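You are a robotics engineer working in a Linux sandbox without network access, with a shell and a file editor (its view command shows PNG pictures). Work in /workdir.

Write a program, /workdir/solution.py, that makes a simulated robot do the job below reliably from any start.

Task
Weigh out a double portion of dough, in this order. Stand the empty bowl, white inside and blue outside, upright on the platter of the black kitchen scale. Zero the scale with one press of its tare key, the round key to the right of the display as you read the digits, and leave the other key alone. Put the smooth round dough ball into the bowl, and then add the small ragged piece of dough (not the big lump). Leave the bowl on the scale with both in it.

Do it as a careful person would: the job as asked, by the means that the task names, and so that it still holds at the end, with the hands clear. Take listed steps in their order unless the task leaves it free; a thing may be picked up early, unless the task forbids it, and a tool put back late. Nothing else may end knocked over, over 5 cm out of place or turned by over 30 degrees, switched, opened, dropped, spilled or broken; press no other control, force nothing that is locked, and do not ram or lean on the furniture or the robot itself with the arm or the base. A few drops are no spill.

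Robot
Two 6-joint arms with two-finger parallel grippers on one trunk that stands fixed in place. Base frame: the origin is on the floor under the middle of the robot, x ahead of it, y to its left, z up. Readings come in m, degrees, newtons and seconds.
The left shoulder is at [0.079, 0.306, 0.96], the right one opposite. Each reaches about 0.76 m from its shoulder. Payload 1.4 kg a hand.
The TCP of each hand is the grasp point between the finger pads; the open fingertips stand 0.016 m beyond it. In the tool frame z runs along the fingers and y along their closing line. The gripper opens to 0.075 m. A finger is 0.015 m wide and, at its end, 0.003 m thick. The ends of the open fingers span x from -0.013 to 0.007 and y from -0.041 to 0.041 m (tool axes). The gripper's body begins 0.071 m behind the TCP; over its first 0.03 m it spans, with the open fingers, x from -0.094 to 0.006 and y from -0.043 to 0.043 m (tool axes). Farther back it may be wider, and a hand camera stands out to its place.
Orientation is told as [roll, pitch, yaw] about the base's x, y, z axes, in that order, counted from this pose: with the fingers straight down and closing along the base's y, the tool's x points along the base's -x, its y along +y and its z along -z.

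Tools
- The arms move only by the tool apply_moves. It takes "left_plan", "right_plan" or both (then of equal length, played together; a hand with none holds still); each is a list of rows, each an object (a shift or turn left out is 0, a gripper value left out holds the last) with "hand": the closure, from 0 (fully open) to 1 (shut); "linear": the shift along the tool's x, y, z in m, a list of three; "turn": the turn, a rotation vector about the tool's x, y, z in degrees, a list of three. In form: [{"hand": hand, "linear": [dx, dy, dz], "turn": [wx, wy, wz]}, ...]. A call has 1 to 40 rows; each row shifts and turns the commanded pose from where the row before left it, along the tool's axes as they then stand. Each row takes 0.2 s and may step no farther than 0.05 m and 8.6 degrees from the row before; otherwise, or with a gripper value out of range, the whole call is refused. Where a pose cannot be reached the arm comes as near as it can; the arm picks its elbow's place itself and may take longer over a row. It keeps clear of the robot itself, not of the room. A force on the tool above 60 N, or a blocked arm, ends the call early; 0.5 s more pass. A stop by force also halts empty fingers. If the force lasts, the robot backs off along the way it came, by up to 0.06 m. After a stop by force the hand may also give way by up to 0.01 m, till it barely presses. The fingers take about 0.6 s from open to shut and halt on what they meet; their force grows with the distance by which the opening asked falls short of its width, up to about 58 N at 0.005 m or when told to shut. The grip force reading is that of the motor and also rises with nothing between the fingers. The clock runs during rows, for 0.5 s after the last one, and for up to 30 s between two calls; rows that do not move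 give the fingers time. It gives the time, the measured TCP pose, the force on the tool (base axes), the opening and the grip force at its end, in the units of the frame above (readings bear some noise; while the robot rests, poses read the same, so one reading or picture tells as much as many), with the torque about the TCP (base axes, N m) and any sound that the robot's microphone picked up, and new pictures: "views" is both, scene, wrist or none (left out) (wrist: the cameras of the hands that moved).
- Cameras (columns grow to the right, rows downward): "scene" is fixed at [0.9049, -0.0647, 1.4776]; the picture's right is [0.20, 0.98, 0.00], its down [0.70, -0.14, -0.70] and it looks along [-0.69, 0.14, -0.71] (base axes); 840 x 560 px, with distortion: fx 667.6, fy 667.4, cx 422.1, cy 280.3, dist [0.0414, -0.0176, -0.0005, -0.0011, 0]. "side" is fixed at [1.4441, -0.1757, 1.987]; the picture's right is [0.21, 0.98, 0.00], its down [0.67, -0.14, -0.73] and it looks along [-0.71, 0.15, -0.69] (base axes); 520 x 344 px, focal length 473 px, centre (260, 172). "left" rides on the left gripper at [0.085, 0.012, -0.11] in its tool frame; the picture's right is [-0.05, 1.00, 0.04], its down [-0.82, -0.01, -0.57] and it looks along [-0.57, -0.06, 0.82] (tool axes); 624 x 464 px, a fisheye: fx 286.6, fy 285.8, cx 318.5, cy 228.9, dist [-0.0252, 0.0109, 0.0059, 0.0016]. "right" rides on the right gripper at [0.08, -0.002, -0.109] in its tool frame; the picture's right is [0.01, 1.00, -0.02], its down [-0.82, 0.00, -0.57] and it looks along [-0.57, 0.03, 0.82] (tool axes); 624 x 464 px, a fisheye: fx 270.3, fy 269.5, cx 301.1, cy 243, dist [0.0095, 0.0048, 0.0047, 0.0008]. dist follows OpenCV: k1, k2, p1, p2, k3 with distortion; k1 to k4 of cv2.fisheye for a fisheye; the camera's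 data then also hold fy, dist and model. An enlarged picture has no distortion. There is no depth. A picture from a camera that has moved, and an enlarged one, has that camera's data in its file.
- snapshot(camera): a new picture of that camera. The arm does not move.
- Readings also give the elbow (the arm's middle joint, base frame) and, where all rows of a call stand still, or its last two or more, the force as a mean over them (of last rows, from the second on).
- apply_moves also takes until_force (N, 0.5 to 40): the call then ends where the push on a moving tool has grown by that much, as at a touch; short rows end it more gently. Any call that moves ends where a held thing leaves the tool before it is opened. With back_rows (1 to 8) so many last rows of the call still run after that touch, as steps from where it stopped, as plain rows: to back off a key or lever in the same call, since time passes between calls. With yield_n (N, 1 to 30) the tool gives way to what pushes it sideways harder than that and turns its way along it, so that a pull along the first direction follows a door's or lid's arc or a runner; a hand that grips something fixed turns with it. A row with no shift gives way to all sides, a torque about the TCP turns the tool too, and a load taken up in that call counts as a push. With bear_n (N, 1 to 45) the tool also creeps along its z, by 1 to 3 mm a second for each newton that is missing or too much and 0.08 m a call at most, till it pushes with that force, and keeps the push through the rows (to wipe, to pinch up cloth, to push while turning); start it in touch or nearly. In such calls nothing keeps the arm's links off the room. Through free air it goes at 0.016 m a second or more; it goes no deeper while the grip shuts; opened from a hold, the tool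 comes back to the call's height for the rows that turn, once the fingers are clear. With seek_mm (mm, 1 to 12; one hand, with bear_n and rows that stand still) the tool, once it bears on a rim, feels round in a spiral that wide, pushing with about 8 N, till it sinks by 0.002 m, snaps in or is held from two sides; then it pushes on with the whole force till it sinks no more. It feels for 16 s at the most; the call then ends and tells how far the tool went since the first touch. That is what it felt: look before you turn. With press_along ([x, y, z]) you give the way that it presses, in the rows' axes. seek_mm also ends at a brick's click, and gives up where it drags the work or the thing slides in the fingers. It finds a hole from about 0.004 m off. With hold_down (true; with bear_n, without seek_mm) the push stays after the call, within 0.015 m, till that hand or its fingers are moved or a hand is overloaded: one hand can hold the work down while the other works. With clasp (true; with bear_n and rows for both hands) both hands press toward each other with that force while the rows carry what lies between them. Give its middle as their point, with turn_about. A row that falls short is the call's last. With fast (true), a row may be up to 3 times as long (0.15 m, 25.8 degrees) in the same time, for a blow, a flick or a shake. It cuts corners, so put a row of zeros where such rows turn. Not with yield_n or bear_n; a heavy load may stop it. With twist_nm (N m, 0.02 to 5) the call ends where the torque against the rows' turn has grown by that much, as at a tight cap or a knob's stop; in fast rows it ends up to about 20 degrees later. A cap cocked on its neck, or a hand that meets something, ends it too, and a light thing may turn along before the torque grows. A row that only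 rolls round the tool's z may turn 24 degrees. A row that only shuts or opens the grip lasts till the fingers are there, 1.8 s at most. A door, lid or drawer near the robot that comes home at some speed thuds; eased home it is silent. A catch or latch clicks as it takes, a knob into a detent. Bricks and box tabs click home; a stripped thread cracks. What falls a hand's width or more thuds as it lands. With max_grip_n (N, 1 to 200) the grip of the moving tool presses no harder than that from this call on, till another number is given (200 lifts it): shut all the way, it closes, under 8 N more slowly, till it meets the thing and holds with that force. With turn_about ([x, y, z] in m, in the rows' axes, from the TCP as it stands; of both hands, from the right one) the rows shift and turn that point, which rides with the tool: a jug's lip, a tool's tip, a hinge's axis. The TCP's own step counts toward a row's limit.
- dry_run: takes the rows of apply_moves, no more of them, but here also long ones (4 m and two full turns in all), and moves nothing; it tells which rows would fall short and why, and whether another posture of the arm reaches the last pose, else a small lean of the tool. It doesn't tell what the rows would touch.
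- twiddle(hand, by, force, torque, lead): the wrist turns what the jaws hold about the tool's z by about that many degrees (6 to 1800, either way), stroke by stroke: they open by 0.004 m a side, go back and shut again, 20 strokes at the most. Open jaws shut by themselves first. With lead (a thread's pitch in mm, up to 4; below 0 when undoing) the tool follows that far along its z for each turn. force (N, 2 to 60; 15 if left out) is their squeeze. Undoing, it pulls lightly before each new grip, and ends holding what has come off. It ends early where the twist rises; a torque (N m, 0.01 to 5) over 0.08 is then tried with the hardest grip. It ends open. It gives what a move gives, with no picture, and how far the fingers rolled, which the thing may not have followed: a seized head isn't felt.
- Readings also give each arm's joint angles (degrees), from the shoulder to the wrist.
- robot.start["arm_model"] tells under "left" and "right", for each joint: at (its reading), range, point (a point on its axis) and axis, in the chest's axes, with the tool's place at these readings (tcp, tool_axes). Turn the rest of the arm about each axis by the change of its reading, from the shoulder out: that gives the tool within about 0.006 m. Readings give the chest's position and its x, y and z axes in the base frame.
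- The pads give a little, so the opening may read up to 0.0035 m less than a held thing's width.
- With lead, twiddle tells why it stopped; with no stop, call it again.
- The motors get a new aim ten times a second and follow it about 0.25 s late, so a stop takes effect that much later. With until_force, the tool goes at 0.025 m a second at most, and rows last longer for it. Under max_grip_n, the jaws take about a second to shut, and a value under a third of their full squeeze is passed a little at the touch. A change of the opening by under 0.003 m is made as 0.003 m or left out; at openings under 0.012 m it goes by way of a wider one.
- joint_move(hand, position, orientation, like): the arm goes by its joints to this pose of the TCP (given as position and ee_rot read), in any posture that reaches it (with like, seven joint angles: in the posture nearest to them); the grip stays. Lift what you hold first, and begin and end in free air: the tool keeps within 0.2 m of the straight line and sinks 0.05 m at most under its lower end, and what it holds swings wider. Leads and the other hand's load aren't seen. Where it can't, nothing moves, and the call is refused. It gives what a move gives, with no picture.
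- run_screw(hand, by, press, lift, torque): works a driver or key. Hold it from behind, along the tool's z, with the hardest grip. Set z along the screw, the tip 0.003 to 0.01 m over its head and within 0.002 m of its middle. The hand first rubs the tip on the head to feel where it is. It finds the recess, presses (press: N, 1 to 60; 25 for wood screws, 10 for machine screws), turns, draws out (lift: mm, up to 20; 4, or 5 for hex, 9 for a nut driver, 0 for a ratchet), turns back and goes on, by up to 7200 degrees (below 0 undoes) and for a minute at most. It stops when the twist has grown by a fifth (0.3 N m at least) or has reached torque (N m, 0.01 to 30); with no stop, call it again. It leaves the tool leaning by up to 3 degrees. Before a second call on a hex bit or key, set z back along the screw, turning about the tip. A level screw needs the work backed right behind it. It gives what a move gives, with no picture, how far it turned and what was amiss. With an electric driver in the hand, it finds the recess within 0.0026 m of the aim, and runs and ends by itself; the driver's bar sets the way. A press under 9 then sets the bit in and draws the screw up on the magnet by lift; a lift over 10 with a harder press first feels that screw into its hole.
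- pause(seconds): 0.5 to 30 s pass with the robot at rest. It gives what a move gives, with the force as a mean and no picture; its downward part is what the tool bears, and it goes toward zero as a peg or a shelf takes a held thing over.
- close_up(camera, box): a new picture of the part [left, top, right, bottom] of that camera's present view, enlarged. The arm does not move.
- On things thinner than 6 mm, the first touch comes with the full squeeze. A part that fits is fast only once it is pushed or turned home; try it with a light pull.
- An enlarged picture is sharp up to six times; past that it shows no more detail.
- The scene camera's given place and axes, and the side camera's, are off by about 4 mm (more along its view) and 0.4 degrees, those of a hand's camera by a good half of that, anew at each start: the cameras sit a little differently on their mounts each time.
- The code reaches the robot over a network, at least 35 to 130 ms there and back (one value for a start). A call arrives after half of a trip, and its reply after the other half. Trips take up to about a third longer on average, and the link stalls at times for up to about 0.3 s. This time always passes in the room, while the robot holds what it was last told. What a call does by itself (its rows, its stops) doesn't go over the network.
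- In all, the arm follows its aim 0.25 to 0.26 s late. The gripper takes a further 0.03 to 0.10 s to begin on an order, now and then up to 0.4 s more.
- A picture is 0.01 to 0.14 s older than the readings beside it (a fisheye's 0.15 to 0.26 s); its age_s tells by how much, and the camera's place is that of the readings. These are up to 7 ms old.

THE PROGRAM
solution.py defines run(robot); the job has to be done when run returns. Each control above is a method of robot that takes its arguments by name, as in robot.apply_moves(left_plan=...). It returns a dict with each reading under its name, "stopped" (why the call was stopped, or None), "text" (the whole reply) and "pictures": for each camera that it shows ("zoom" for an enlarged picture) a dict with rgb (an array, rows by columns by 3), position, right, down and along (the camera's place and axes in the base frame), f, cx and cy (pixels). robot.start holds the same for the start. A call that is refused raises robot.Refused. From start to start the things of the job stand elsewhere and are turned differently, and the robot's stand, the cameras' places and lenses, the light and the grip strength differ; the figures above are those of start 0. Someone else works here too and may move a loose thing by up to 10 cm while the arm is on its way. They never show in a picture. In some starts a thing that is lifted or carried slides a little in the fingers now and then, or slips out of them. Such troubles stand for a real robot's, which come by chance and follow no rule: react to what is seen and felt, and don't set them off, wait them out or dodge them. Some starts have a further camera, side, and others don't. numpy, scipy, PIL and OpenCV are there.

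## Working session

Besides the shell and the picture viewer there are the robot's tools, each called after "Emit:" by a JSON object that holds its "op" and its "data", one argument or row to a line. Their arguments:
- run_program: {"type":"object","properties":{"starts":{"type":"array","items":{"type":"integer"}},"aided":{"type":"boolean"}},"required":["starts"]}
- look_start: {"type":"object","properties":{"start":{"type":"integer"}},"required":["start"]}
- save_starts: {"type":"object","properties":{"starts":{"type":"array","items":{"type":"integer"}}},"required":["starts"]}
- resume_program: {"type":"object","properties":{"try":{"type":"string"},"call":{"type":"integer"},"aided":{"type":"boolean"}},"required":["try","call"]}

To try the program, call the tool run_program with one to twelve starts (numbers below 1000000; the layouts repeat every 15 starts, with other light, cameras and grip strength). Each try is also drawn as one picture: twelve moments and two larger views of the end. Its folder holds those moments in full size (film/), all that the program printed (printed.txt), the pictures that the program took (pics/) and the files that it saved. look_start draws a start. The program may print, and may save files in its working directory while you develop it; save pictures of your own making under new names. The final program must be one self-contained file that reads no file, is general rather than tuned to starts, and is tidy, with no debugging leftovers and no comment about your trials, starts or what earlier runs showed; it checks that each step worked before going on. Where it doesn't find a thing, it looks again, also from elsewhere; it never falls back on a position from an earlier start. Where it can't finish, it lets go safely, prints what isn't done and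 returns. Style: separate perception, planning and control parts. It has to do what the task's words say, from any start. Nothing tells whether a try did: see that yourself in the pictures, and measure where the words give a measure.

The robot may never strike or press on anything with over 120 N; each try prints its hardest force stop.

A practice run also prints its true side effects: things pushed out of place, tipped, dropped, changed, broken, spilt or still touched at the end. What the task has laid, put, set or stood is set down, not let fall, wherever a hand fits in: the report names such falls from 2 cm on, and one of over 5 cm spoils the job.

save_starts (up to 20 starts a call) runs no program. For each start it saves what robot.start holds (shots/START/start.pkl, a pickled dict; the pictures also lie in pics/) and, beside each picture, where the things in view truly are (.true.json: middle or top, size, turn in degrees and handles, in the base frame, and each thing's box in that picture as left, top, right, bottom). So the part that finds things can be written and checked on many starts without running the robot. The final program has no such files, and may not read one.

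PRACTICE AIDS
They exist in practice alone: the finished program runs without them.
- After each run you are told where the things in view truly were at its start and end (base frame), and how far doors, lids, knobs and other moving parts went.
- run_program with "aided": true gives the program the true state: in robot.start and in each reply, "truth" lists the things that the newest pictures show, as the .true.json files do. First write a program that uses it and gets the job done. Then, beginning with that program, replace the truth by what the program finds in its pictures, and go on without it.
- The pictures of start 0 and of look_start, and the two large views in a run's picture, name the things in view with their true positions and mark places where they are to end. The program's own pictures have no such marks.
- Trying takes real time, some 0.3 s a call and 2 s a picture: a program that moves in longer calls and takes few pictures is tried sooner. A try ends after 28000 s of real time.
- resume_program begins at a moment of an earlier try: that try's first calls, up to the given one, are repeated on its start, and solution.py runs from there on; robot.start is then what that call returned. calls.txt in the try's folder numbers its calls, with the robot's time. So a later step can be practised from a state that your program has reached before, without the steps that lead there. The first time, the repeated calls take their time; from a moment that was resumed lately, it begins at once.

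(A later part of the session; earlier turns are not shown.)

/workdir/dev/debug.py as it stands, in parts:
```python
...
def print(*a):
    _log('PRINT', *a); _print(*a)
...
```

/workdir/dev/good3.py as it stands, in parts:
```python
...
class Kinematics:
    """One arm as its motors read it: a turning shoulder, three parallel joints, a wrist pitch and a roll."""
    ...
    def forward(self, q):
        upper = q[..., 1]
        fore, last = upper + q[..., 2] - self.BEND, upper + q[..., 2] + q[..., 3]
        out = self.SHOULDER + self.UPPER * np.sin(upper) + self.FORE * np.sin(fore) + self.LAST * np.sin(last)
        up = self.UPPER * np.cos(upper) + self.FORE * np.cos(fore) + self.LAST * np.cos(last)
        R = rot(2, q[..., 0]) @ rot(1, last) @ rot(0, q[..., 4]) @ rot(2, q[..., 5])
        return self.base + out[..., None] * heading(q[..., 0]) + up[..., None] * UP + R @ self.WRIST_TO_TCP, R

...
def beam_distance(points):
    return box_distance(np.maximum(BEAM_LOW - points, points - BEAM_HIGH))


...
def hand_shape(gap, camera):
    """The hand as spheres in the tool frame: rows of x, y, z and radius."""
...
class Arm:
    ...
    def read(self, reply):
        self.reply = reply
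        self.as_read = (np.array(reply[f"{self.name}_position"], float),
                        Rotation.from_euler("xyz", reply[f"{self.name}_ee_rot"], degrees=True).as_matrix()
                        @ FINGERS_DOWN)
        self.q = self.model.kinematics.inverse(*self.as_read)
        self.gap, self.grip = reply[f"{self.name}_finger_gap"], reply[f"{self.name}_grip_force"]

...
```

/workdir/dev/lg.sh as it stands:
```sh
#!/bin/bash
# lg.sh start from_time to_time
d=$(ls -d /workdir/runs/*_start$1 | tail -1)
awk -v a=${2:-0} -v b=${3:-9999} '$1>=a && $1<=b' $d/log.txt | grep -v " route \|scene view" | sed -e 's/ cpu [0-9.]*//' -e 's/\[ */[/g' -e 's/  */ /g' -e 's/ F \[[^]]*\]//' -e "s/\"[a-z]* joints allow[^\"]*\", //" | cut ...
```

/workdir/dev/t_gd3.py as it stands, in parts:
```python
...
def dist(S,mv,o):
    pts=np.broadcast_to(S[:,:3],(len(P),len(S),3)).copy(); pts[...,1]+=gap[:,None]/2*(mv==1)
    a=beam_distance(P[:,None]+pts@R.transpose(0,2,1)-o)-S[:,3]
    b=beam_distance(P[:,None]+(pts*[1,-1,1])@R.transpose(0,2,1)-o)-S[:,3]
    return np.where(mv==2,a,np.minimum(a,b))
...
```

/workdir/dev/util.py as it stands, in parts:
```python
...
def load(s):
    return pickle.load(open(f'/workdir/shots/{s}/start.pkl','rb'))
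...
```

Emit:
{"op": "run_program", "data": {
  "starts": [3014,4006,4007,4008,4009,4010,4011,4012,4013,4014,4015,4019],
  "aided": true
}}

```text
start 3014: the program ran to its end; ended at 237 s after 192 calls; force stops 0; side effects: none; picture: runs/042_start3014/film.png
truly, at the start (base frame, m): cereal bowl middle [0.435, -0.041, 0.747], turned -70.0 degrees; scale platter top [0.33, 0.13, 0.74], turned -154.0 degrees; tare key middle [0.243, 0.203, 0.734], slid to -0.0 (shut 0.0, open 0.002); dough ball middle [0.136, 0.281, 0.725]; torn dough piece middle [0.215, 0.342, 0.72]; power key middle [0.328, 0.244, 0.734], slid to -0.0 (shut 0.0, open 0.002); dough lump middle [0.39, 0.561, 0.739]; dough tray middle [0.416, 0.542, 0.721], turned 130.0 degrees; kitchen scale middle [0.317, 0.157, 0.727], turned -154.0 degrees
truly, at the end (base frame, m): cereal bowl middle [0.333, 0.125, 0.774], turned -6.0 degrees; scale platter top [0.33, 0.13, 0.74], turned -154.0 degrees; tare key middle [0.243, 0.203, 0.734], slid to -0.0 (shut 0.0, open 0.002); dough ball middle [0.333, 0.121, 0.761]; torn dough piece middle [0.357, 0.142, 0.763]; power key middle [0.328, 0.244, 0.734], slid to -0.0 (shut 0.0, open 0.002); dough lump middle [0.39, 0.561, 0.739]; dough tray middle [0.416, 0.542, 0.721], turned 130.0 degrees; kitchen scale middle [0.317, 0.157, 0.727], turned -154.0 degrees
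truly, parts that move: tare key slides from 0 (shut) to 2 (open) mm: -0 at the start, -0 to 1.5 on the way, -0 at the end; power key slides from 0 (shut) to 2 (open) mm: -0 at the start, -0 to -0 on the way, -0 at the end
Done: the bowl stands on the zeroed scale with both portions of dough in it.

start 4006: the program ran to its end; ended at 210 s after 175 calls; force stops 0; side effects: none; picture: runs/042_start4006/film.png
truly, at the start (base frame, m): cereal bowl middle [0.281, -0.326, 0.75], turned 104.0 degrees; scale platter top [0.293, -0.077, 0.744], turned 169.0 degrees; tare key middle [0.267, 0.034, 0.737], slid to -0.0 (shut 0.0, open 0.002); dough ball middle [0.279, 0.186, 0.729]; torn dough piece middle [0.377, 0.168, 0.724]; power key middle [0.359, 0.015, 0.737], slid to -0.0 (shut 0.0, open 0.002); kitchen scale middle [0.299, -0.047, 0.73], turned 169.0 degrees; ball tray middle [0.589, -0.326, 0.725], turned 84.0 degrees
truly, at the end (base frame, m): cereal bowl middle [0.291, -0.08, 0.778], turned 129.0 degrees; scale platter top [0.293, -0.077, 0.744], turned 169.0 degrees; tare key middle [0.267, 0.034, 0.737], slid to -0.0 (shut 0.0, open 0.002); dough ball middle [0.296, -0.085, 0.765]; torn dough piece middle [0.262, -0.086, 0.766]; ball tray middle [0.589, -0.326, 0.725], turned 84.0 degrees; kitchen scale middle [0.299, -0.047, 0.73], turned 169.0 degrees; power key middle [0.359, 0.015, 0.737], slid to -0.0 (shut 0.0, open 0.002)
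truly, parts that move: tare key slides from 0 (shut) to 2 (open) mm: -0 at the start, -0 to 1.5 on the way, -0 at the end; power key slides from 0 (shut) to 2 (open) mm: -0 at the start, -0 to -0 on the way, -0 at the end
Done: the bowl stands on the zeroed scale with both portions of dough in it.

start 4007: the program ran to its end; ended at 204 s after 159 calls; force stops 0; side effects: none; picture: runs/042_start4007/film.png
truly, at the start (base frame, m): cereal bowl middle [0.583, -0.106, 0.759], turned 115.0 degrees; scale platter top [0.384, 0.07, 0.753], turned -147.0 degrees; tare key middle [0.288, 0.13, 0.746], slid to -0.0 (shut 0.0, open 0.002); dough ball middle [0.169, 0.208, 0.737]; torn dough piece middle [0.242, 0.276, 0.733]; power key middle [0.366, 0.182, 0.746], slid to -0.0 (shut 0.0, open 0.002); kitchen scale middle [0.367, 0.095, 0.739], turned -147.0 degrees; dough lump middle [0.397, 0.51, 0.751]; dough tray middle [0.425, 0.494, 0.733], turned 136.0 degrees
truly, at the end (base frame, m): cereal bowl middle [0.381, 0.069, 0.787], turned 129.0 degrees; scale platter top [0.384, 0.07, 0.753], turned -147.0 degrees; tare key middle [0.288, 0.13, 0.746], slid to -0.0 (shut 0.0, open 0.002); dough ball middle [0.387, 0.064, 0.773]; torn dough piece middle [0.357, 0.073, 0.771]; dough lump middle [0.397, 0.51, 0.751]; dough tray middle [0.425, 0.494, 0.733], turned 136.0 degrees; power key middle [0.366, 0.182, 0.746], slid to -0.0 (shut 0.0, open 0.002); kitchen scale middle [0.367, 0.095, 0.739], turned -147.0 degrees
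truly, parts that move: tare key slides from 0 (shut) to 2 (open) mm: -0 at the start, -0 to 1.5 on the way, -0 at the end; power key slides from 0 (shut) to 2 (open) mm: -0 at the start, -0 to -0 on the way, -0 at the end
Done: the bowl stands on the zeroed scale with both portions of dough in it.

start 4008: the program ran to its end; ended at 201 s after 152 calls; force stops 0; side effects: none; picture: runs/042_start4008/film.png
truly, at the start (base frame, m): cereal bowl middle [0.556, 0.033, 0.763], turned 46.0 degrees; scale platter top [0.351, 0.244, 0.757], turned -129.0 degrees; tare key middle [0.241, 0.273, 0.75], slid to -0.0 (shut 0.0, open 0.002); dough ball middle [0.142, 0.404, 0.741]; torn dough piece middle [0.222, 0.462, 0.737]; power key middle [0.301, 0.346, 0.75], slid to -0.0 (shut 0.0, open 0.002); kitchen scale middle [0.328, 0.263, 0.743], turned -129.0 degrees
truly, at the end (base frame, m): cereal bowl middle [0.351, 0.243, 0.791], turned 94.0 degrees; scale platter top [0.351, 0.244, 0.757], turned -129.0 degrees; tare key middle [0.241, 0.273, 0.75], slid to -0.0 (shut 0.0, open 0.002); dough ball middle [0.361, 0.246, 0.778]; torn dough piece middle [0.34, 0.219, 0.777]; power key middle [0.301, 0.346, 0.75], slid to -0.0 (shut 0.0, open 0.002); kitchen scale middle [0.328, 0.263, 0.743], turned -129.0 degrees; dough lump middle [0.405, 0.675, 0.755]; dough tray middle [0.43, 0.656, 0.737], turned 129.0 degrees
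truly, parts that move: tare key slides from 0 (shut) to 2 (open) mm: -0 at the start, -0 to 1.5 on the way, -0 at the end; power key slides from 0 (shut) to 2 (open) mm: -0 at the start, -0 to -0 on the way, -0 at the end
Done: the bowl stands on the zeroed scale with both portions of dough in it.

start 4009: the program ran to its end; ended at 212 s after 166 calls; force stops 0; side effects: none; picture: runs/042_start4009/film.png
truly, at the start (base frame, m): cereal bowl middle [0.565, -0.116, 0.746], turned 129.0 degrees; scale platter top [0.442, 0.05, 0.74], turned -139.0 degrees; tare key middle [0.338, 0.097, 0.733], slid to -0.0 (shut 0.0, open 0.002); dough ball middle [0.221, 0.201, 0.725]; torn dough piece middle [0.296, 0.267, 0.72]; power key middle [0.409, 0.159, 0.733], slid to -0.0 (shut 0.0, open 0.002); kitchen scale middle [0.422, 0.073, 0.726], turned -139.0 degrees; dough lump middle [0.459, 0.495, 0.738]; dough tray middle [0.486, 0.478, 0.72], turned 134.0 degrees
truly, at the end (base frame, m): cereal bowl middle [0.443, 0.05, 0.774], turned 151.0 degrees; scale platter top [0.442, 0.05, 0.74], turned -139.0 degrees; tare key middle [0.338, 0.097, 0.733], slid to -0.0 (shut 0.0, open 0.002); dough ball middle [0.451, 0.051, 0.76]; torn dough piece middle [0.452, 0.022, 0.761]; dough lump middle [0.459, 0.495, 0.738]; dough tray middle [0.486, 0.478, 0.72], turned 134.0 degrees; power key middle [0.409, 0.159, 0.733], slid to -0.0 (shut 0.0, open 0.002); kitchen scale middle [0.422, 0.073, 0.726], turned -139.0 degrees
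truly, parts that move: tare key slides from 0 (shut) to 2 (open) mm: -0 at the start, -0 to 1.5 on the way, -0 at the end; power key slides from 0 (shut) to 2 (open) mm: -0 at the start, -0 to -0 on the way, -0 at the end
Done: the bowl stands on the zeroed scale with both portions of dough in it.

start 4010: the program ran to its end; ended at 209 s after 173 calls; force stops 0; side effects: none; picture: runs/042_start4010/film.png
truly, at the start (base frame, m): cereal bowl middle [0.481, -0.076, 0.758], turned -134.0 degrees; scale platter top [0.375, 0.173, 0.751], turned -129.0 degrees; tare key middle [0.265, 0.201, 0.744], slid to -0.0 (shut 0.0, open 0.002); dough ball middle [0.176, 0.33, 0.736]; torn dough piece middle [0.258, 0.386, 0.731]; power key middle [0.324, 0.275, 0.744], slid to -0.0 (shut 0.0, open 0.002); kitchen scale middle [0.352, 0.192, 0.737], turned -129.0 degrees; dough lump middle [0.445, 0.595, 0.749]; dough tray middle [0.471, 0.575, 0.732], turned 127.0 degrees
truly, at the end (base frame, m): cereal bowl middle [0.377, 0.174, 0.785], turned -139.0 degrees; scale platter top [0.375, 0.173, 0.751], turned -129.0 degrees; tare key middle [0.265, 0.201, 0.744], slid to -0.0 (shut 0.0, open 0.002); dough ball middle [0.379, 0.164, 0.772]; torn dough piece middle [0.403, 0.177, 0.772]; power key middle [0.324, 0.275, 0.744], slid to -0.0 (shut 0.0, open 0.002); kitchen scale middle [0.352, 0.192, 0.737], turned -129.0 degrees; dough lump middle [0.445, 0.595, 0.749]; dough tray middle [0.471, 0.575, 0.732], turned 127.0 degrees
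truly, parts that move: tare key slides from 0 (shut) to 2 (open) mm: -0 at the start, -0 to 1.5 on the way, -0 at the end; power key slides from 0 (shut) to 2 (open) mm: -0 at the start, -0 to -0 on the way, -0 at the end
Done: the bowl stands on the zeroed scale with both portions of dough in it.

start 4011: the program ran to its end; ended at 222 s after 159 calls; force stops 0; side effects: none; picture: runs/042_start4011/film.png
truly, at the start (base frame, m): cereal bowl middle [0.522, -0.174, 0.752], turned 125.0 degrees; scale platter top [0.351, 0.112, 0.745], turned -130.0 degrees; tare key middle [0.242, 0.143, 0.739], slid to -0.0 (shut 0.0, open 0.002); dough ball middle [0.156, 0.272, 0.73]; torn dough piece middle [0.238, 0.328, 0.725]; power key middle [0.302, 0.215, 0.739], slid to -0.0 (shut 0.0, open 0.002); kitchen scale middle [0.328, 0.132, 0.732], turned -130.0 degrees; dough lump middle [0.425, 0.536, 0.744]; dough tray middle [0.451, 0.516, 0.726], turned 127.0 degrees
truly, at the end (base frame, m): cereal bowl middle [0.353, 0.112, 0.779], turned 171.0 degrees; scale platter top [0.354, 0.111, 0.745], turned -130.0 degrees; tare key middle [0.244, 0.14, 0.739], slid to -0.0 (shut 0.0, open 0.002); dough ball middle [0.352, 0.103, 0.766]; torn dough piece middle [0.384, 0.112, 0.769]; power key middle [0.304, 0.213, 0.739], slid to -0.0 (shut 0.0, open 0.002); dough lump middle [0.425, 0.536, 0.744]; dough tray middle [0.451, 0.516, 0.726], turned 127.0 degrees; kitchen scale middle [0.33, 0.13, 0.732], turned -130.0 degrees
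truly, parts that move: tare key slides from 0 (shut) to 2 (open) mm: -0 at the start, -0 to 1.5 on the way, -0 at the end; power key slides from 0 (shut) to 2 (open) mm: -0 at the start, -0 to -0 on the way, -0 at the end
Done: the bowl stands on the zeroed scale with both portions of dough in it.

start 4012: the program ran to its end; ended at 229 s after 168 calls; force stops 0; side effects: none; picture: runs/042_start4012/film.png
truly, at the start (base frame, m): cereal bowl middle [0.564, -0.14, 0.749], turned 152.0 degrees; scale platter top [0.387, 0.107, 0.743], turned -129.0 degrees; tare key middle [0.277, 0.135, 0.736], slid to -0.0 (shut 0.0, open 0.002); dough ball middle [0.172, 0.234, 0.728]; torn dough piece middle [0.243, 0.303, 0.723]; power key middle [0.337, 0.208, 0.736], slid to -0.0 (shut 0.0, open 0.002); kitchen scale middle [0.364, 0.126, 0.729], turned -129.0 degrees; dough lump middle [0.393, 0.54, 0.741]; dough tray middle [0.422, 0.524, 0.724], turned 137.0 degrees
truly, at the end (base frame, m): cereal bowl middle [0.389, 0.107, 0.777], turned -175.0 degrees; scale platter top [0.387, 0.107, 0.743], turned -129.0 degrees; tare key middle [0.278, 0.135, 0.736], slid to -0.0 (shut 0.0, open 0.002); dough ball middle [0.394, 0.099, 0.764]; torn dough piece middle [0.397, 0.138, 0.765]; power key middle [0.337, 0.208, 0.736], slid to -0.0 (shut 0.0, open 0.002); dough lump middle [0.393, 0.54, 0.741]; dough tray middle [0.422, 0.524, 0.724], turned 137.0 degrees; kitchen scale middle [0.364, 0.126, 0.729], turned -129.0 degrees
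truly, parts that move: tare key slides from 0 (shut) to 2 (open) mm: -0 at the start, -0 to 1.5 on the way, -0 at the end; power key slides from 0 (shut) to 2 (open) mm: -0 at the start, -0 to -0 on the way, -0 at the end
Done: the bowl stands on the zeroed scale with both portions of dough in it.

start 4013: the program ran to its end; ended at 217 s after 170 calls; force stops 0; side effects: none; picture: runs/042_start4013/film.png
truly, at the start (base frame, m): cereal bowl middle [0.548, -0.136, 0.756], turned 110.0 degrees; scale platter top [0.399, 0.109, 0.75], turned -146.0 degrees; tare key middle [0.303, 0.168, 0.743], slid to -0.0 (shut 0.0, open 0.002); dough ball middle [0.205, 0.264, 0.735]; torn dough piece middle [0.285, 0.323, 0.73]; power key middle [0.381, 0.221, 0.743], slid to -0.0 (shut 0.0, open 0.002); kitchen scale middle [0.383, 0.134, 0.736], turned -146.0 degrees; dough lump middle [0.465, 0.538, 0.748]; dough tray middle [0.491, 0.519, 0.73], turned 129.0 degrees
truly, at the end (base frame, m): cereal bowl middle [0.402, 0.109, 0.784], turned 144.0 degrees; scale platter top [0.399, 0.109, 0.75], turned -146.0 degrees; tare key middle [0.303, 0.168, 0.743], slid to -0.0 (shut 0.0, open 0.002); dough ball middle [0.415, 0.11, 0.771]; torn dough piece middle [0.394, 0.083, 0.77]; power key middle [0.381, 0.221, 0.743], slid to -0.0 (shut 0.0, open 0.002); dough lump middle [0.465, 0.538, 0.748]; dough tray middle [0.491, 0.519, 0.73], turned 129.0 degrees; kitchen scale middle [0.383, 0.134, 0.736], turned -146.0 degrees
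truly, parts that move: tare key slides from 0 (shut) to 2 (open) mm: -0 at the start, -0 to 1.5 on the way, -0 at the end; power key slides from 0 (shut) to 2 (open) mm: -0 at the start, -0 to -0 on the way, -0 at the end
Done: the bowl stands on the zeroed scale with both portions of dough in it.

start 4014: the program ran to its end; ended at 206 s after 167 calls; force stops 0; side effects: none; picture: runs/042_start4014/film.png
truly, at the start (base frame, m): cereal bowl middle [0.262, -0.304, 0.744], turned 97.0 degrees; scale platter top [0.339, -0.098, 0.738], turned -171.0 degrees; tare key middle [0.277, -0.002, 0.731], slid to -0.0 (shut 0.0, open 0.002); dough ball middle [0.279, 0.142, 0.723]; torn dough piece middle [0.378, 0.139, 0.718]; power key middle [0.37, 0.012, 0.731], slid to -0.0 (shut 0.0, open 0.002); kitchen scale middle [0.334, -0.068, 0.724], turned -171.0 degrees; ball tray middle [0.661, -0.318, 0.718], turned 93.0 degrees
truly, at the end (base frame, m): cereal bowl middle [0.338, -0.1, 0.772], turned 108.0 degrees; scale platter top [0.339, -0.098, 0.738], turned -171.0 degrees; tare key middle [0.277, -0.002, 0.731], slid to -0.0 (shut 0.0, open 0.002); dough ball middle [0.338, -0.114, 0.759]; torn dough piece middle [0.348, -0.078, 0.757]; kitchen scale middle [0.334, -0.068, 0.724], turned -171.0 degrees; ball tray middle [0.661, -0.318, 0.718], turned 93.0 degrees; power key middle [0.37, 0.012, 0.731], slid to -0.0 (shut 0.0, open 0.002)
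truly, parts that move: tare key slides from 0 (shut) to 2 (open) mm: -0 at the start, -0 to 1 on the way, -0 at the end; power key slides from 0 (shut) to 2 (open) mm: -0 at the start, -0 to -0 on the way, -0 at the end
Done: the bowl stands on the zeroed scale with both portions of dough in it.

start 4015: the program ran to its end; ended at 231 s after 180 calls; force stops 0; side effects: none; picture: runs/042_start4015/film.png
truly, at the start (base frame, m): cereal bowl middle [0.358, -0.356, 0.75], turned -165.0 degrees; scale platter top [0.332, -0.094, 0.744], turned 175.0 degrees; tare key middle [0.294, 0.013, 0.737], slid to -0.0 (shut 0.0, open 0.002); dough ball middle [0.264, 0.154, 0.728]; torn dough piece middle [0.363, 0.155, 0.724]; power key middle [0.388, 0.005, 0.737], slid to -0.0 (shut 0.0, open 0.002); kitchen scale middle [0.334, -0.064, 0.73], turned 175.0 degrees; ball tray middle [0.669, -0.286, 0.724], turned 96.0 degrees
truly, at the end (base frame, m): cereal bowl middle [0.33, -0.095, 0.778], turned -134.0 degrees; scale platter top [0.332, -0.094, 0.744], turned 175.0 degrees; tare key middle [0.294, 0.013, 0.737], slid to -0.0 (shut 0.0, open 0.002); dough ball middle [0.34, -0.099, 0.765]; torn dough piece middle [0.304, -0.095, 0.764]; kitchen scale middle [0.334, -0.064, 0.73], turned 175.0 degrees; dough lump middle [0.635, 0.225, 0.742]; ball tray middle [0.669, -0.286, 0.724], turned 96.0 degrees; power key middle [0.388, 0.005, 0.737], slid to -0.0 (shut 0.0, open 0.002)
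truly, parts that move: tare key slides from 0 (shut) to 2 (open) mm: -0 at the start, -0 to 1.5 on the way, -0 at the end; power key slides from 0 (shut) to 2 (open) mm: -0 at the start, -0 to -0 on the way, -0 at the end
Done: the bowl stands on the zeroed scale with both portions of dough in it.

start 4019: the program ran to its end; ended at 457 s after 403 calls; force stops 0; side effects: none; picture: runs/042_start4019/film.png
truly, at the start (base frame, m): cereal bowl middle [0.435, -0.041, 0.747], turned -70.0 degrees; scale platter top [0.33, 0.13, 0.74], turned -154.0 degrees; tare key middle [0.243, 0.203, 0.734], slid to -0.0 (shut 0.0, open 0.002); dough ball middle [0.136, 0.281, 0.725]; torn dough piece middle [0.215, 0.342, 0.72]; power key middle [0.328, 0.244, 0.734], slid to -0.0 (shut 0.0, open 0.002); kitchen scale middle [0.317, 0.157, 0.727], turned -154.0 degrees; dough lump middle [0.39, 0.561, 0.739]; dough tray middle [0.416, 0.542, 0.721], turned 130.0 degrees
truly, at the end (base frame, m): cereal bowl middle [0.332, 0.131, 0.774], turned -64.0 degrees; scale platter top [0.33, 0.13, 0.74], turned -154.0 degrees; tare key middle [0.243, 0.203, 0.734], slid to -0.0 (shut 0.0, open 0.002); dough ball middle [0.344, 0.121, 0.761]; torn dough piece middle [0.318, 0.141, 0.765]; power key middle [0.328, 0.244, 0.734], slid to -0.0 (shut 0.0, open 0.002); dough lump middle [0.39, 0.561, 0.739]; dough tray middle [0.416, 0.542, 0.721], turned 130.0 degrees; kitchen scale middle [0.317, 0.157, 0.727], turned -154.0 degrees
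truly, parts that move: tare key slides from 0 (shut) to 2 (open) mm: -0 at the start, -0 to 1.5 on the way, -0 at the end; power key slides from 0 (shut) to 2 (open) mm: -0 at the start, -0 to -0 on the way, -0 at the end
Trouble: the fingers don't get to the dough ball.
Trouble: the hand's camera doesn't see the ball.
Trouble: the fingers don't get to the dough ball.
Trouble: the fingers don't get to the dough ball.
Done: the bowl stands on the zeroed scale with both portions of dough in it.
```

```bash
cd /workdir/dev; ./lg.sh 4019 70 380 | cut -c1-150 | head -190
```

```text
 71.1 #66 arrived [-0.5 1.3 -1.4] gap 0.0 45.0
 71.9 #67 look 7 left ok area 0.023 jump [-2.6 -0.5 1.4] tcp [237.4 205.3 64.1]
 71.9 #67 find scale hand [241.7 201.5 735.1] err [-1.3 -1.5 1.1] score 1.96
 71.9 #67 plan press the key [-6 18 153 10 13 -79] ypr [76 15 -2] clear [27 42 102 5 58 23 103 64 44 68 68 52]
 75.0 #69 arrived [-1.2 -0.7 -0.4] gap 0.0 44.5
 75.8 #71 sink 0.0 [239.5 201.6 754.1] [-1.3, 1.9, 1.3]
 76.7 #73 key tare key 0.0002
 76.7 #73 sink 0.0 [240.6 202.1 753.1] [0.2, -0.2, 3.8]
 76.7 #74 key tare key 0.0002
 77.5 #75 key tare key 0.0014
 77.5 #75 TEXT ['heard: click']
 77.5 #75 sink 0.0 [240.9 201.9 751.8] [0.1, 0.2, 3.3]
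 77.5 #76 key tare key 0.0014
 78.3 #77 key tare key 0.0015
 78.3 #77 sink 2.5 [241. 202. 751.4] [-2.2, 0.9, 7.9]
 78.3 #78 key tare key 0.0015
 79.6 #79 == readings
 79.6 #79 plan look [-4 15 117 52 16 -73] ypr [74 18 0] clear [148 167 192 126 121 50 240 209 156 316 184 90]
 86.2 #81 arrived [0.5 1.5 0.2] gap 0.0 44.5
 86.9 #82 look 8 left ok area 0.099 jump [0.6 0.4 -0.1] tcp [336.3 197.8 164.8]
 86.9 #82 find bowl hand [330.3 129.4 809.1] err [-1.7 -1.6 35.1] score 1.00
 86.9 #82 find scale hand [241.7 201.9 735.1] err [-1.3 -1.1 1.1] score 1.96
 86.9 #82 find bowl hand [330.3 129.4 809.1] err [-1.7 -1.6 35.1] score 1.00
 86.9 #82 contents 0 [330.3 129.4 764.6]
 86.9 #82 one_digit True
 86.9 #82 == add_dough ball
 86.9 #82 == take_dough ball
 88.9 #83 grip 0.0415 0.1
 88.9 #83 == look_over ball
 88.9 #83 plan look [22 8 140 32 -5 -67] ypr [94 -2 0] clear [76 69 120 101 115 110 140 68 137 129 136 86]
 91.9 #85 arrived [1. 0.5 -1.3] gap 0.0415 0.2
 92.7 #86 look 9 left ok area 0.082 jump [-1.2 -3. -0. ] tcp [278. 358. 90.6]
 92.7 #86 find ball hand [133.7 281.9 725.6] err [-2.3 0.9 0.6] score 1.95
 92.7 #86 == pinch_dough ball
 92.7 #86 plan take the dough ball [6 46 136 36 1 -24] ypr [41 35 17] clear [3 5 24 45 66 94 6 6 39 3 3 95]
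 99.9 #90 arrived [-1.7 -0.3 -0.4] gap 0.0415 0.1
100.7 #91 look 10 left ok area 0.030 jump [2.6 0.4 -2.5] tcp [168.5 298.7 28.6]
100.7 #91 find ball hand NONE
100.7 #92 find ball scene [134.6 279.6 725.6] err [-1.4 -1.4 0.6] score 1.90
100.7 #92 plan take the dough ball [4 45 137 36 1 -19] ypr [33 36 13] clear [4 6 16 40 58 83 6 1 34 1 5 94]
100.7 #93 DRY left hand would fall short: row 14, 15 (row 14: the arm would meet the robot's body; short by 0.006 m and 0.0 degrees; no clear posture 
105.8 #95 DRY left hand would fall short: row 2, 3 (row 2: the arm would meet the robot's body; short by 0.005 m and 0.0 degrees; no clear posture rea
106.7 #97 DRY left hand would fall short: row 2, 3 (row 2: the arm would meet the robot's body; short by 0.005 m and 0.0 degrees; no clear posture rea
107.5 #99 DRY left hand would fall short: row 2, 3 (row 2: the arm would meet the robot's body; short by 0.005 m and 0.0 degrees; no clear posture rea
108.4 #100 arrived [14.9 -0.1 3.6] gap 0.0415 0.1
108.4 #100 depth -9.4 [6.7 5.8 25.4]
108.4 #100 PRINT Trouble: the fingers don't get to the dough ball.
108.4 #100 == withdraw
112.3 #102 arrived [0.6 3. 0.2] gap 0.0415 0.1
112.3 #102 == search bowl
112.3 #103 find bowl scene [330. 129.2 809.1] err [-2. -1.8 35.1] score 1.00
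112.3 #103 == search scale
112.3 #104 find scale scene [243.3 201.1 735.1] err [0.3 -1.9 1.1] score 1.96
112.3 #104 == add_dough ball
112.3 #104 == search ball
112.3 #105 find ball scene [134.7 279.8 725.6] err [-1.3 -1.2 0.6] score 1.91
112.3 #105 == take_dough ball
113.8 #106 grip 0.0415 0.1
113.8 #106 == look_over ball
113.8 #106 plan look [17 42 104 61 18 -32] ypr [58 33 0] clear [77 137 171 58 60 74 164 99 115 250 89 68]
117.5 #108 arrived [-0.4 -0. 1.3] gap 0.0415 0.1
118.3 #109 look 11 left ok area 0.126 jump [0.6 -0.2 -1.2] tcp [324.5 304. 93.4]
118.3 #109 find ball hand [135.6 280.5 725.6] err [-0.4 -0.5 0.6] score 1.94
118.3 #109 == pinch_dough ball
118.3 #109 plan take the dough ball [4 44 138 36 0 -24] ypr [38 34 17] clear [2 4 22 41 58 79 7 5 35 0 5 92]
123.3 #111 arrived [-2.4 1. 0.1] gap 0.0415 0.0
124.0 #112 look 12 left ok area 0.023 jump [0.6 -0.2 0.2] tcp [166.3 296.8 23.5]
124.0 #112 find ball hand NONE
124.0 #113 find ball scene [134.2 280.4 725.6] err [-1.8 -0.6 0.6] score 1.90
124.0 #113 plan take the dough ball [4 45 137 36 1 -21] ypr [35 35 14] clear [3 5 18 40 57 80 7 2 34 0 4 94]
124.0 #114 DRY left hand would fall short: row 9 (row 9: the arm would meet the robot's body; short by 0.008 m and 0.0 degrees; no clear posture reach
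128.1 #116 DRY left hand would fall short: row 1, 2, 3 (row 1: the arm would meet the robot's body; short by 0.004 m and 1.0 degrees; no clear posture
128.1 #117 DRY left hand would fall short: row 1, 2 (row 1: the arm would meet the robot's body; short by 0.011 m and 1.0 degrees; no clear posture re
128.1 #118 DRY left hand would fall short: row 1 (row 1: the arm would meet the robot's body; short by 0.017 m and 2.0 degrees; no clear posture reach
129.1 #120 DRY left hand would fall short: row 2, 3 (row 2: the arm would meet the robot's body; short by 0.006 m and 0.0 degrees; no clear posture re
130.0 #122 DRY left hand would fall short: row 2, 3 (row 2: the arm would meet the robot's body; short by 0.006 m and 0.0 degrees; no clear posture re
130.8 #123 arrived [12.4 0.3 2.2] gap 0.0415 0.1
130.8 #123 depth -5.3 [5.2 4.7 21.3]
131.6 #124 grip 0.0325 0.0
132.8 #125 grip 0.0295 0.1
134.1 #126 grip 0.0264 0.6
135.4 #127 grip 0.0232 0.4
136.7 #128 grip 0.0205 0.0
137.4 #129 grip 0.0205 0.1
141.9 #134 grip 0.0177 0.1
142.7 #135 grip 0.0177 0.6
147.2 #140 grip 0.013 0.8
148.0 #141 grip 0.013 0.5
152.6 #146 grip 0.0099 0.8
153.3 #147 grip 0.0099 0.7
156.4 #151 == draw_out ball
158.9 #153 at tip [185.4 282.2 13.5] miss [7.4 -0.1 1.6] ball [0.137, 0.277, 0.724]
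159.8 #154 grip 0.0409 0.1
159.8 #154 == look_over ball
159.8 #154 plan look [8 29 121 51 5 -16] ypr [30 22 0] clear [74 78 80 58 71 77 84 64 84 140 105 92]
162.2 #156 arrived [3. 0.4 1.9] gap 0.0409 0.1
163.0 #157 look 13 left ok area 0.084 jump [0.1 -0. -0.1] tcp [264. 299.8 92. ]
163.0 #157 find ball hand NONE
163.0 #157 plan look [-26 24 106 54 1 -40] ypr [18 6 0] clear [124 125 174 102 118 42 197 219 148 234 176 84]
169.4 #159 arrived [0.7 1.3 -1. ] gap 0.0409 0.0
170.1 #160 look 14 left ok area 0.095 jump [0.2 2.3 -0.6] tcp [317.6 140.5 138.9]
170.1 #160 find ball hand NONE
170.1 #160 plan look [27 37 105 60 -10 21] ypr [9 24 0] clear [80 89 141 172 187 211 165 107 168 164 109 69]
176.7 #162 arrived [0.1 -0.6 -0.9] gap 0.0409 0.1
177.4 #163 look 15 left ok area 0.122 jump [2.8 -1.8 -2.1] tcp [263. 447.3 93.7]
177.4 #163 find ball hand NONE
177.4 #163 PRINT Trouble: the hand's camera doesn't see the ball.
177.4 #163 == withdraw
181.0 #165 arrived [0.4 -0.9 -0.1] gap 0.0409 0.0
181.0 #165 == search bowl
181.0 #166 find bowl scene [330.1 129.3 809.1] err [-1.9 -1.7 35.1] score 1.00
181.0 #166 == search scale
181.0 #167 find scale scene [243.3 201.1 735.1] err [0.3 -1.9 1.1] score 1.96
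181.0 #167 == add_dough ball
181.0 #167 == search ball
181.0 #168 find ball scene NONE
181.0 #168 plan look [1 30 117 55 0 -4] ypr [9 22 0] clear [78 88 82 60 70 64 96 74 82 170 109 83]
184.8 #170 arrived [0.8 -0.4 2.1] gap 0.0409 0.1
185.5 #171 look 16 left ok area 0.069 jump [0.1 1.8 0.1] tcp [267.9 297.3 96.4]
185.5 #171 find ball hand NONE
185.5 #171 plan look [-24 27 98 67 6 -31] ypr [12 14 0] clear [151 130 165 129 137 58 203 225 164 253 192 51]
190.7 #173 arrived [-0.4 0.8 -2.1] gap 0.0409 0.1
191.5 #174 look 17 left ok area 0.107 jump [0.3 -0.3 0.3] tcp [307.3 146.8 166.4]
191.5 #174 find ball hand NONE
191.5 #174 plan look [21 29 99 68 -9 26] ypr [-2 17 0] clear [141 128 157 188 200 212 209 162 200 244 180 48]
196.7 #176 arrived [0.4 -1.5 -0.8] gap 0.0409 0.2
197.5 #177 look 18 left ok area 0.113 jump [1.6 -1.1 -0.8] tcp [305.2 436.9 156.7]
197.5 #177 find ball hand NONE
197.5 #177 plan look [-6 31 111 47 -12 49] ypr [-52 13 0] clear [75 158 197 73 82 46 162 117 91 312 118 103]
202.3 #179 arrived [3. 0.1 3.8] gap 0.0409 0.2
203.1 #180 look 19 left ok area 0.076 jump [-1.4 0.2 1. ] tcp [355.1 337.9 96.3]
203.1 #180 find ball hand NONE
203.1 #180 plan look [-19 19 106 61 -7 40] ypr [-55 7 0] clear [159 155 164 137 124 70 195 192 182 309 210 66]
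207.2 #182 arrived [1.6 0.3 0.6] gap 0.0409 0.1
208.0 #183 look 20 left ok area 0.096 jump [0.3 -0.1 0.5] tcp [342.3 254.4 177.1]
208.0 #183 find ball hand [135.5 277.1 722.1] err [-1.5 0.1 -1.9] score 0.87
208.0 #183 == take_dough ball
210.2 #184 grip 0.0409 0.0
210.2 #184 == look_over ball
210.2 #184 plan look [-11 19 120 44 -6 49] ypr [-56 5 0] clear [98 131 163 78 75 52 178 122 123 255 151 110]
212.9 #186 arrived [1.8 -0.1 2.1] gap 0.0409 0.1
213.7 #187 look 21 left ok area 0.088 jump [-0.9 -1.2 0.2] tcp [328.7 297.1 116.6]
213.7 #187 find ball hand [137. 278.1 725.6] err [-0. 1.1 1.6] score 0.88
213.7 #187 == pinch_dough ball
213.7 #187 plan take the dough ball [4 45 137 36 1 -27] ypr [42 34 18] clear [3 5 30 41 59 82 8 5 35 1 4 94]
221.7 #191 arrived [-0.6 0.3 0.3] gap 0.0409 0.1
222.5 #192 look 22 left ok area 0.025 jump [1.8 0.3 -1.6] tcp [169.8 293.5 22.9]
222.5 #192 find ball hand NONE
222.5 #193 find ball scene NONE
222.5 #193 plan take the dough ball [3 44 138 35 1 -23] ypr [36 34 15] clear [2 5 21 38 56 76 8 4 32 0 6 92]
222.5 #194 DRY left hand would fall short: row 9, 10 (row 9: the arm would meet the robot's body; short by 0.005 m and 0.0 degrees; no clear posture r
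226.8 #196 DRY left hand would fall short: row 2, 3 (row 2: the arm would meet the robot's body; short by 0.008 m and 0.0 degrees; no clear posture re
227.6 #198 DRY left hand would fall short: row 2, 3 (row 2: the arm would meet the robot's body; short by 0.008 m and 0.0 degrees; no clear posture re
228.5 #200 DRY left hand would fall short: row 2, 3 (row 2: the arm would meet the robot's body; short by 0.008 m and 0.0 degrees; no clear posture re
229.3 #201 arrived [14.8 6.9 2.2] gap 0.0409 0.1
229.3 #201 depth -8.4 [10.9 0.3 23.4]
229.3 #201 PRINT Trouble: the fingers don't get to the dough ball.
229.3 #201 == withdraw
232.6 #203 arrived [1.3 -1.1 -2.8] gap 0.0409 0.1
232.6 #203 == search bowl
232.6 #204 find bowl scene [330. 129.3 809.1] err [-2. -1.7 35.1] score 1.00
232.6 #204 == search scale
232.6 #205 find scale scene [243.3 201.1 735.1] err [0.3 -1.9 1.1] score 1.96
232.6 #205 == add_dough ball
232.6 #205 == search ball
232.6 #206 find ball scene NONE
232.6 #206 plan look [14 49 95 71 15 -21] ypr [44 38 0] clear [78 132 172 57 57 72 158 97 101 242 80 42]
236.7 #208 arrived [1.6 -0.3 -1.5] gap 0.0409 0.1
237.4 #209 look 23 left ok area 0.109 jump [-0.2 1.2 -1.2] tcp [321.4 306.2 90.4]
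237.4 #209 find ball hand NONE
237.4 #209 plan look [-11 12 117 51 -9 -82] ypr [75 -7 0] clear [135 156 197 113 101 43 218 185 171 293 199 82]
242.6 #211 arrived [1.5 1.1 2.4] gap 0.0409 0.0
243.3 #212 look 24 left ok area 0.112 jump [-2.4 1.1 0.1] tcp [350.2 230.6 154.4]
243.3 #212 find ball hand [134.6 277.6 722.1] err [-2.4 0.6 -1.9] score 0.88
243.3 #212 == take_dough ball
245.4 #213 grip 0.0409 0.2
245.4 #213 == look_over ball
245.4 #213 plan look [11 1 144 32 -13 -75] ypr [90 -11 0] clear [79 67 108 87 99 86 129 67 123 116 142 76]
248.2 #215 arrived [0.3 -0.4 0.4] gap 0.0409 0.0
249.0 #216 look 25 left ok area 0.088 jump [0.3 -1.7 1.1] tcp [271.3 333.3 97.6]
249.0 #216 find ball hand [134.2 277.6 722.1] err [-2.8 0.6 -1.9] score 0.90
249.0 #216 == pinch_dough ball
249.0 #216 plan take the dough piece [5 45 137 36 1 -25] ypr [41 35 17] clear [3 6 26 43 62 87 5 4 37 2 3 94]
254.0 #218 arrived [1.5 -0.4 0.9] gap 0.0409 0.1
254.8 #219 look 26 left ok area 0.032 jump [2.1 1.9 -1.9] tcp [175.2 281.1 30.4]
254.8 #219 find ball hand NONE
254.8 #220 find ball scene NONE
254.8 #220 plan take the dough piece [-1 45 137 37 1 -20] ypr [28 35 14] clear [4 6 18 26 40 57 6 2 20 2 5 96]
254.8 #221 DRY left hand would fall short: row 12, 13 (row 12: the arm would meet the robot's body; short by 0.007 m and 0.0 degrees; no clear posture
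259.6 #223 DRY left hand would fall short: row 2, 3 (row 2: the arm would meet the robot's body; short by 0.005 m and 1.0 degrees; no clear posture re
```

```bash
cd /workdir/dev; ./lg.sh 4019 259 400 | cut -c1-150 | grep -v "grip\|find bowl\|find scale\|== search" | head -70; cat > t_g.py <<'E'
import pickle,sys,numpy as np
exec(open('/workdir/dev/good3.py').read())
np.set_printoptions(suppress=True,linewidth=200,precision=1)
d='/workdir/runs/042_start4019/'
F=pickle.load(open(d+'joints.pkl','rb')); V=pickle.load(open(d+'views.pkl','rb'))
print(np.degrees(V[10]['offsets'][:6]), V[10]['offsets'][6:9]*1e3)
class C: pass
c=C(); c.p,c.R=V[10]['cam']
K=Kinematics(1)
for n,t,aim,q,gap in F:
    if n=='left' and (99<t<109 or 123<t<131 or 221<t<230 or 254<t<320):
        sh=hand_shape(gap,c)
        out=[]
        for x in (aim,q):
            p,R=K.forward(x); dist=beam_distance(p+sh[:,:3]@R.T)-sh[:,3]; i=dist.argmin(); out+=[round(dist[i]*1e3,1),(sh[i,:3]*1e3).round()]
        if out[0]<20: print(round(t,1),np.degrees(aim-q),*out)
E
python t_g.py
```

```text
259.6 #223 DRY left hand would fall short: row 2, 3 (row 2: the arm would meet the robot's body; short by 0.005 m and 1.0 degrees; no clear posture re
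260.5 #225 DRY left hand would fall short: row 2, 3 (row 2: the arm would meet the robot's body; short by 0.005 m and 1.0 degrees; no clear posture re
261.3 #227 DRY left hand would fall short: row 2, 3 (row 2: the arm would meet the robot's body; short by 0.005 m and 1.0 degrees; no clear posture re
262.2 #228 arrived [8.6 -0.1 5.7] gap 0.0409 0.0
262.2 #228 depth -6.7 [0.3 1.7 22.7]
262.2 #228 PRINT Trouble: the fingers don't get to the dough ball.
262.2 #228 == withdraw
267.5 #230 arrived [1.4 2.6 -1. ] gap 0.0409 0.0
267.5 #232 == add_dough ball
267.5 #233 find ball scene NONE
267.5 #233 plan look [12 43 96 68 15 -28] ypr [48 32 0] clear [95 152 183 74 71 62 186 125 122 282 109 48]
271.6 #235 arrived [0.8 1. -4.3] gap 0.0409 0.1
272.3 #236 look 27 left ok area 0.117 jump [0. 0.9 -1.3] tcp [339.9 294.9 105.5]
272.3 #236 find ball hand [133.8 277.3 722.1] err [-3.2 0.3 -1.9] score 0.90
272.3 #236 == take_dough ball
274.4 #237 == look_over ball
274.4 #237 plan look [14 46 102 67 17 -22] ypr [46 39 0] clear [75 114 158 53 50 62 144 86 84 205 75 51]
277.0 #239 arrived [-0.9 -0.5 2.8] gap 0.0409 0.1
277.8 #240 look 28 left ok area 0.105 jump [-0.2 -1.6 0.2] tcp [299.2 290.9 93.6]
277.8 #240 find ball hand [134.1 277.1 722.1] err [-2.9 0.1 -1.9] score 0.91
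277.8 #240 == pinch_dough ball
277.8 #240 plan take the dough piece [1 45 137 36 1 -23] ypr [34 35 16] clear [4 4 21 35 47 66 6 1 29 1 4 94]
285.2 #244 arrived [0.5 -0.8 -1.4] gap 0.0409 0.1
285.9 #245 look 29 left ok area 0.024 jump [0.4 0.9 -0.1] tcp [169.9 276. 22.8]
285.9 #245 find ball hand NONE
285.9 #246 find ball scene NONE
285.9 #246 plan take the dough piece [-2 45 136 37 1 -18] ypr [26 36 14] clear [4 5 18 22 36 53 6 2 16 2 4 98]
285.9 #247 DRY left hand would fall short: row 11 (row 11: the arm would meet the robot's body; short by 0.007 m and 0.0 degrees; no clear posture rea
290.4 #249 DRY left hand would fall short: row 2 (row 2: the arm would meet the robot's body; short by 0.009 m and 0.0 degrees; no clear posture reach
291.3 #251 DRY left hand would fall short: row 2 (row 2: the arm would meet the robot's body; short by 0.008 m and 0.0 degrees; no clear posture reach
292.1 #253 DRY left hand would fall short: row 2 (row 2: the arm would meet the robot's body; short by 0.008 m and 0.0 degrees; no clear posture reach
293.0 #254 arrived [7.5 -0.2 4.3] gap 0.0409 0.0
293.0 #254 depth -5.2 [0.9 1.6 21.2]
311.8 #276 == draw_out ball
314.3 #278 truth moved dough ball [0.163, 0.291, 0.725] None
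314.3 #278 at tip [168. 292.8 14. ] miss [1.7 -0.2 -0.5] ball [0.163, 0.291, 0.725]
315.3 #279 == look_over ball
315.3 #279 plan look [11 34 115 56 6 -15] ypr [32 25 0] clear [74 92 101 60 69 85 104 68 90 166 101 81]
318.9 #281 arrived [-0.4 -0.4 0.6] gap 0.0409 0.1
319.8 #282 look 30 left ok area 0.085 jump [-0.2 -0.7 -0.2] tcp [274.7 309.8 90.8]
319.8 #282 find ball hand [160.5 290.1 722.1] err [-2.5 0.1 -1.9] score 0.87
319.8 #282 == pinch_dough ball
319.8 #282 plan take the dough piece [15 41 138 33 5 -20] ypr [43 32 7] clear [3 11 22 57 84 106 7 9 51 11 15 92]
324.5 #284 arrived [-2.1 -1.4 1. ] gap 0.0409 0.0
325.3 #285 look 31 left ok area 0.055 jump [0. -0.8 0.4] tcp [185.1 303.3 38.2]
325.3 #285 find ball hand NONE
325.3 #286 find ball scene [157.2 288.6 722.1] err [-5.8 -1.4 -1.9] score 0.80
325.3 #286 plan take the dough piece [15 41 138 32 4 -21] ypr [44 31 8] clear [3 10 22 57 85 106 7 10 51 10 15 90]
325.3 #287 DRY left hand would fall short: row 7 (row 7: the arm would meet the robot's body; short by 0.006 m and 0.0 degrees; no clear posture reach
329.2 #289 DRY left hand would fall short: row 2 (row 2: the arm would meet the robot's body; short by 0.008 m and 0.0 degrees; no clear posture reach
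330.0 #291 DRY left hand would fall short: row 2 (row 2: the arm would meet the robot's body; short by 0.007 m and 0.0 degrees; no clear posture reach
330.9 #293 DRY left hand would fall short: row 2 (row 2: the arm would meet the robot's body; short by 0.007 m and 1.0 degrees; no clear posture reach
331.7 #294 arrived [5.6 2.5 4.6] gap 0.0409 0.1
331.7 #294 depth -1.6 [1.8 1.2 17.6]
350.0 #316 == draw_out ball
352.4 #318 truth moved dough ball [0.192, 0.276, 0.726] None
352.4 #318 at tip [195.3 279. 11.1] miss [3.4 1.9 -1. ] ball [0.192, 0.276, 0.726]
353.4 #319 == look_over ball
353.4 #319 plan look [9 18 130 41 1 -21] ypr [34 10 0] clear [74 67 62 62 73 84 84 64 103 125 120 111]
356.0 #321 arrived [-0.5 -0.1 -0.8] gap 0.0412 0.0
356.8 #322 look 32 left ok area 0.058 jump [0. 0.6 0.3] tcp [263.6 308.6 90. ]
356.8 #322 find ball hand [190.6 276.1 722.1] err [-1.4 0.1 -2.9] score 0.78
356.8 #322 == pinch_dough ball
356.8 #322 plan take the dough piece [11 40 136 33 8 -29] ypr [48 29 7] clear [4 14 54 34 62 81 8 10 36 15 21 99]
360.7 #324 arrived [1.8 -0.9 -0.2] gap 0.0412 0.1
361.5 #325 look 33 left ok area 0.064 jump [-0.1 0.1 0.1] tcp [203.8 277.3 52. ]
361.5 #325 find ball hand [189.6 275.7 722.1] err [-2.4 -0.3 -2.9] score 0.78
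361.5 #325 plan take the dough piece [12 39 137 32 9 -27] ypr [47 28 5] clear [5 12 48 34 64 82 9 10 38 15 24 94]
366.6 #329 arrived [-0.6 -0.7 0. ] gap 0.0412 0.1
366.6 #329 depth 4.8 [-2.8 0.1 11.2]
[ 0.7 -0.7  0.3  0.1  2.5 -3.1] [ 0.   3.9 -2.4]
99.9 [-0.   0.4 -0.2 -0.3 -0.3  0.2] 13.9 [  7.  43. -48.] 12.7 [  7.  43. -48.]
105.8 [ 0.3  0.5 -0.  -0.2 -0.5  0.2] 7.5 [  7.  45. -53.] 6.8 [  7.  45. -53.]
106.7 [ 0.3  0.5 -0.1 -0.2 -0.5  0.3] 7.5 [  7.  45. -53.] 6.8 [  7.  45. -53.]
107.5 [ 0.3  0.5 -0.1 -0.2 -0.5  0.3] 7.5 [  7.  45. -53.] 6.8 [  7.  45. -53.]
108.4 [ 0.3  0.5 -0.1 -0.2 -0.5  0.3] 7.5 [  7.  45. -53.] 6.8 [  7.  45. -53.]
123.3 [-0.1  0.6 -0.2 -0.3 -0.3 -0. ] 9.5 [  98.    0. -107.] 11.6 [  98.    0. -107.]
128.1 [ 0.1 -0.5  0.7 -0.8 -0.1  0.1] 6.3 [  7.  45. -53.] 6.1 [  7.  45. -53.]
129.1 [ 0.1 -0.5  0.7 -0.8 -0.1  0.1] 6.3 [  7.  45. -53.] 6.0 [  7.  45. -53.]
130.0 [ 0.1 -0.5  0.6 -0.8 -0.1  0.1] 6.2 [  7.  45. -53.] 5.9 [  7.  45. -53.]
130.8 [ 0.2 -0.5  0.7 -0.8 -0.2  0.1] 6.1 [  7.  45. -53.] 5.9 [  7.  45. -53.]
221.7 [ 0.4  0.4  0.4 -1.  -0.2  0.1] 8.2 [  98.    0. -107.] 11.8 [  97.    8. -106.]
226.8 [-0.  -0.2  0.5 -1.   0.3 -0.1] 6.9 [  7.  44. -53.] 5.5 [  7.  44. -53.]
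227.6 [-0.   0.4  0.5 -0.7  0.1 -0.1] 6.5 [  7.  44. -53.] 5.9 [  7.  44. -53.]
228.5 [-0.   0.4  0.5 -0.7  0.1 -0.1] 6.5 [  7.  44. -53.] 5.9 [  7.  44. -53.]
229.3 [-0.   0.4  0.5 -0.7  0.1 -0.1] 6.5 [  7.  44. -53.] 5.9 [  7.  44. -53.]
259.6 [ 0.1  0.2  0.8 -1.3 -0.3  0.4] 6.1 [  7.  44. -53.] 5.9 [  7.  44. -53.]
260.5 [ 0.3 -0.7  0.6 -0.7 -0.4  0.3] 4.7 [  7.  44. -53.] 5.1 [  7.  44. -53.]
261.3 [ 0.3 -0.7  0.6 -0.7 -0.4  0.3] 4.7 [  7.  44. -53.] 5.1 [  7.  44. -53.]
262.2 [ 0.3 -0.7  0.6 -0.7 -0.4  0.3] 4.7 [  7.  44. -53.] 5.1 [  7.  44. -53.]
283.9 [-0.3  0.2  0.6 -0.9  0.3 -0.6] 12.5 [  98.    0. -107.] 14.8 [  98.    0. -107.]
285.2 [-0.1 -0.   0.3 -0.5  0.2 -0.2] 11.0 [  98.    0. -107.] 12.1 [  98.    0. -107.]
290.4 [-0.1  0.4  0.9 -1.1 -0.4 -0. ] 6.1 [  7.  44. -53.] 6.1 [  7.  44. -53.]
291.3 [-0.1  0.4  0.9 -0.7 -0.4 -0. ] 5.0 [  7.  44. -53.] 6.0 [  7.  44. -53.]
292.1 [-0.1  0.4  0.9 -0.7 -0.4 -0. ] 5.0 [  7.  44. -53.] 6.0 [  7.  44. -53.]
293.0 [-0.1  0.4  0.9 -0.7 -0.4 -0. ] 5.0 [  7.  44. -53.] 6.0 [  7.  44. -53.]
```

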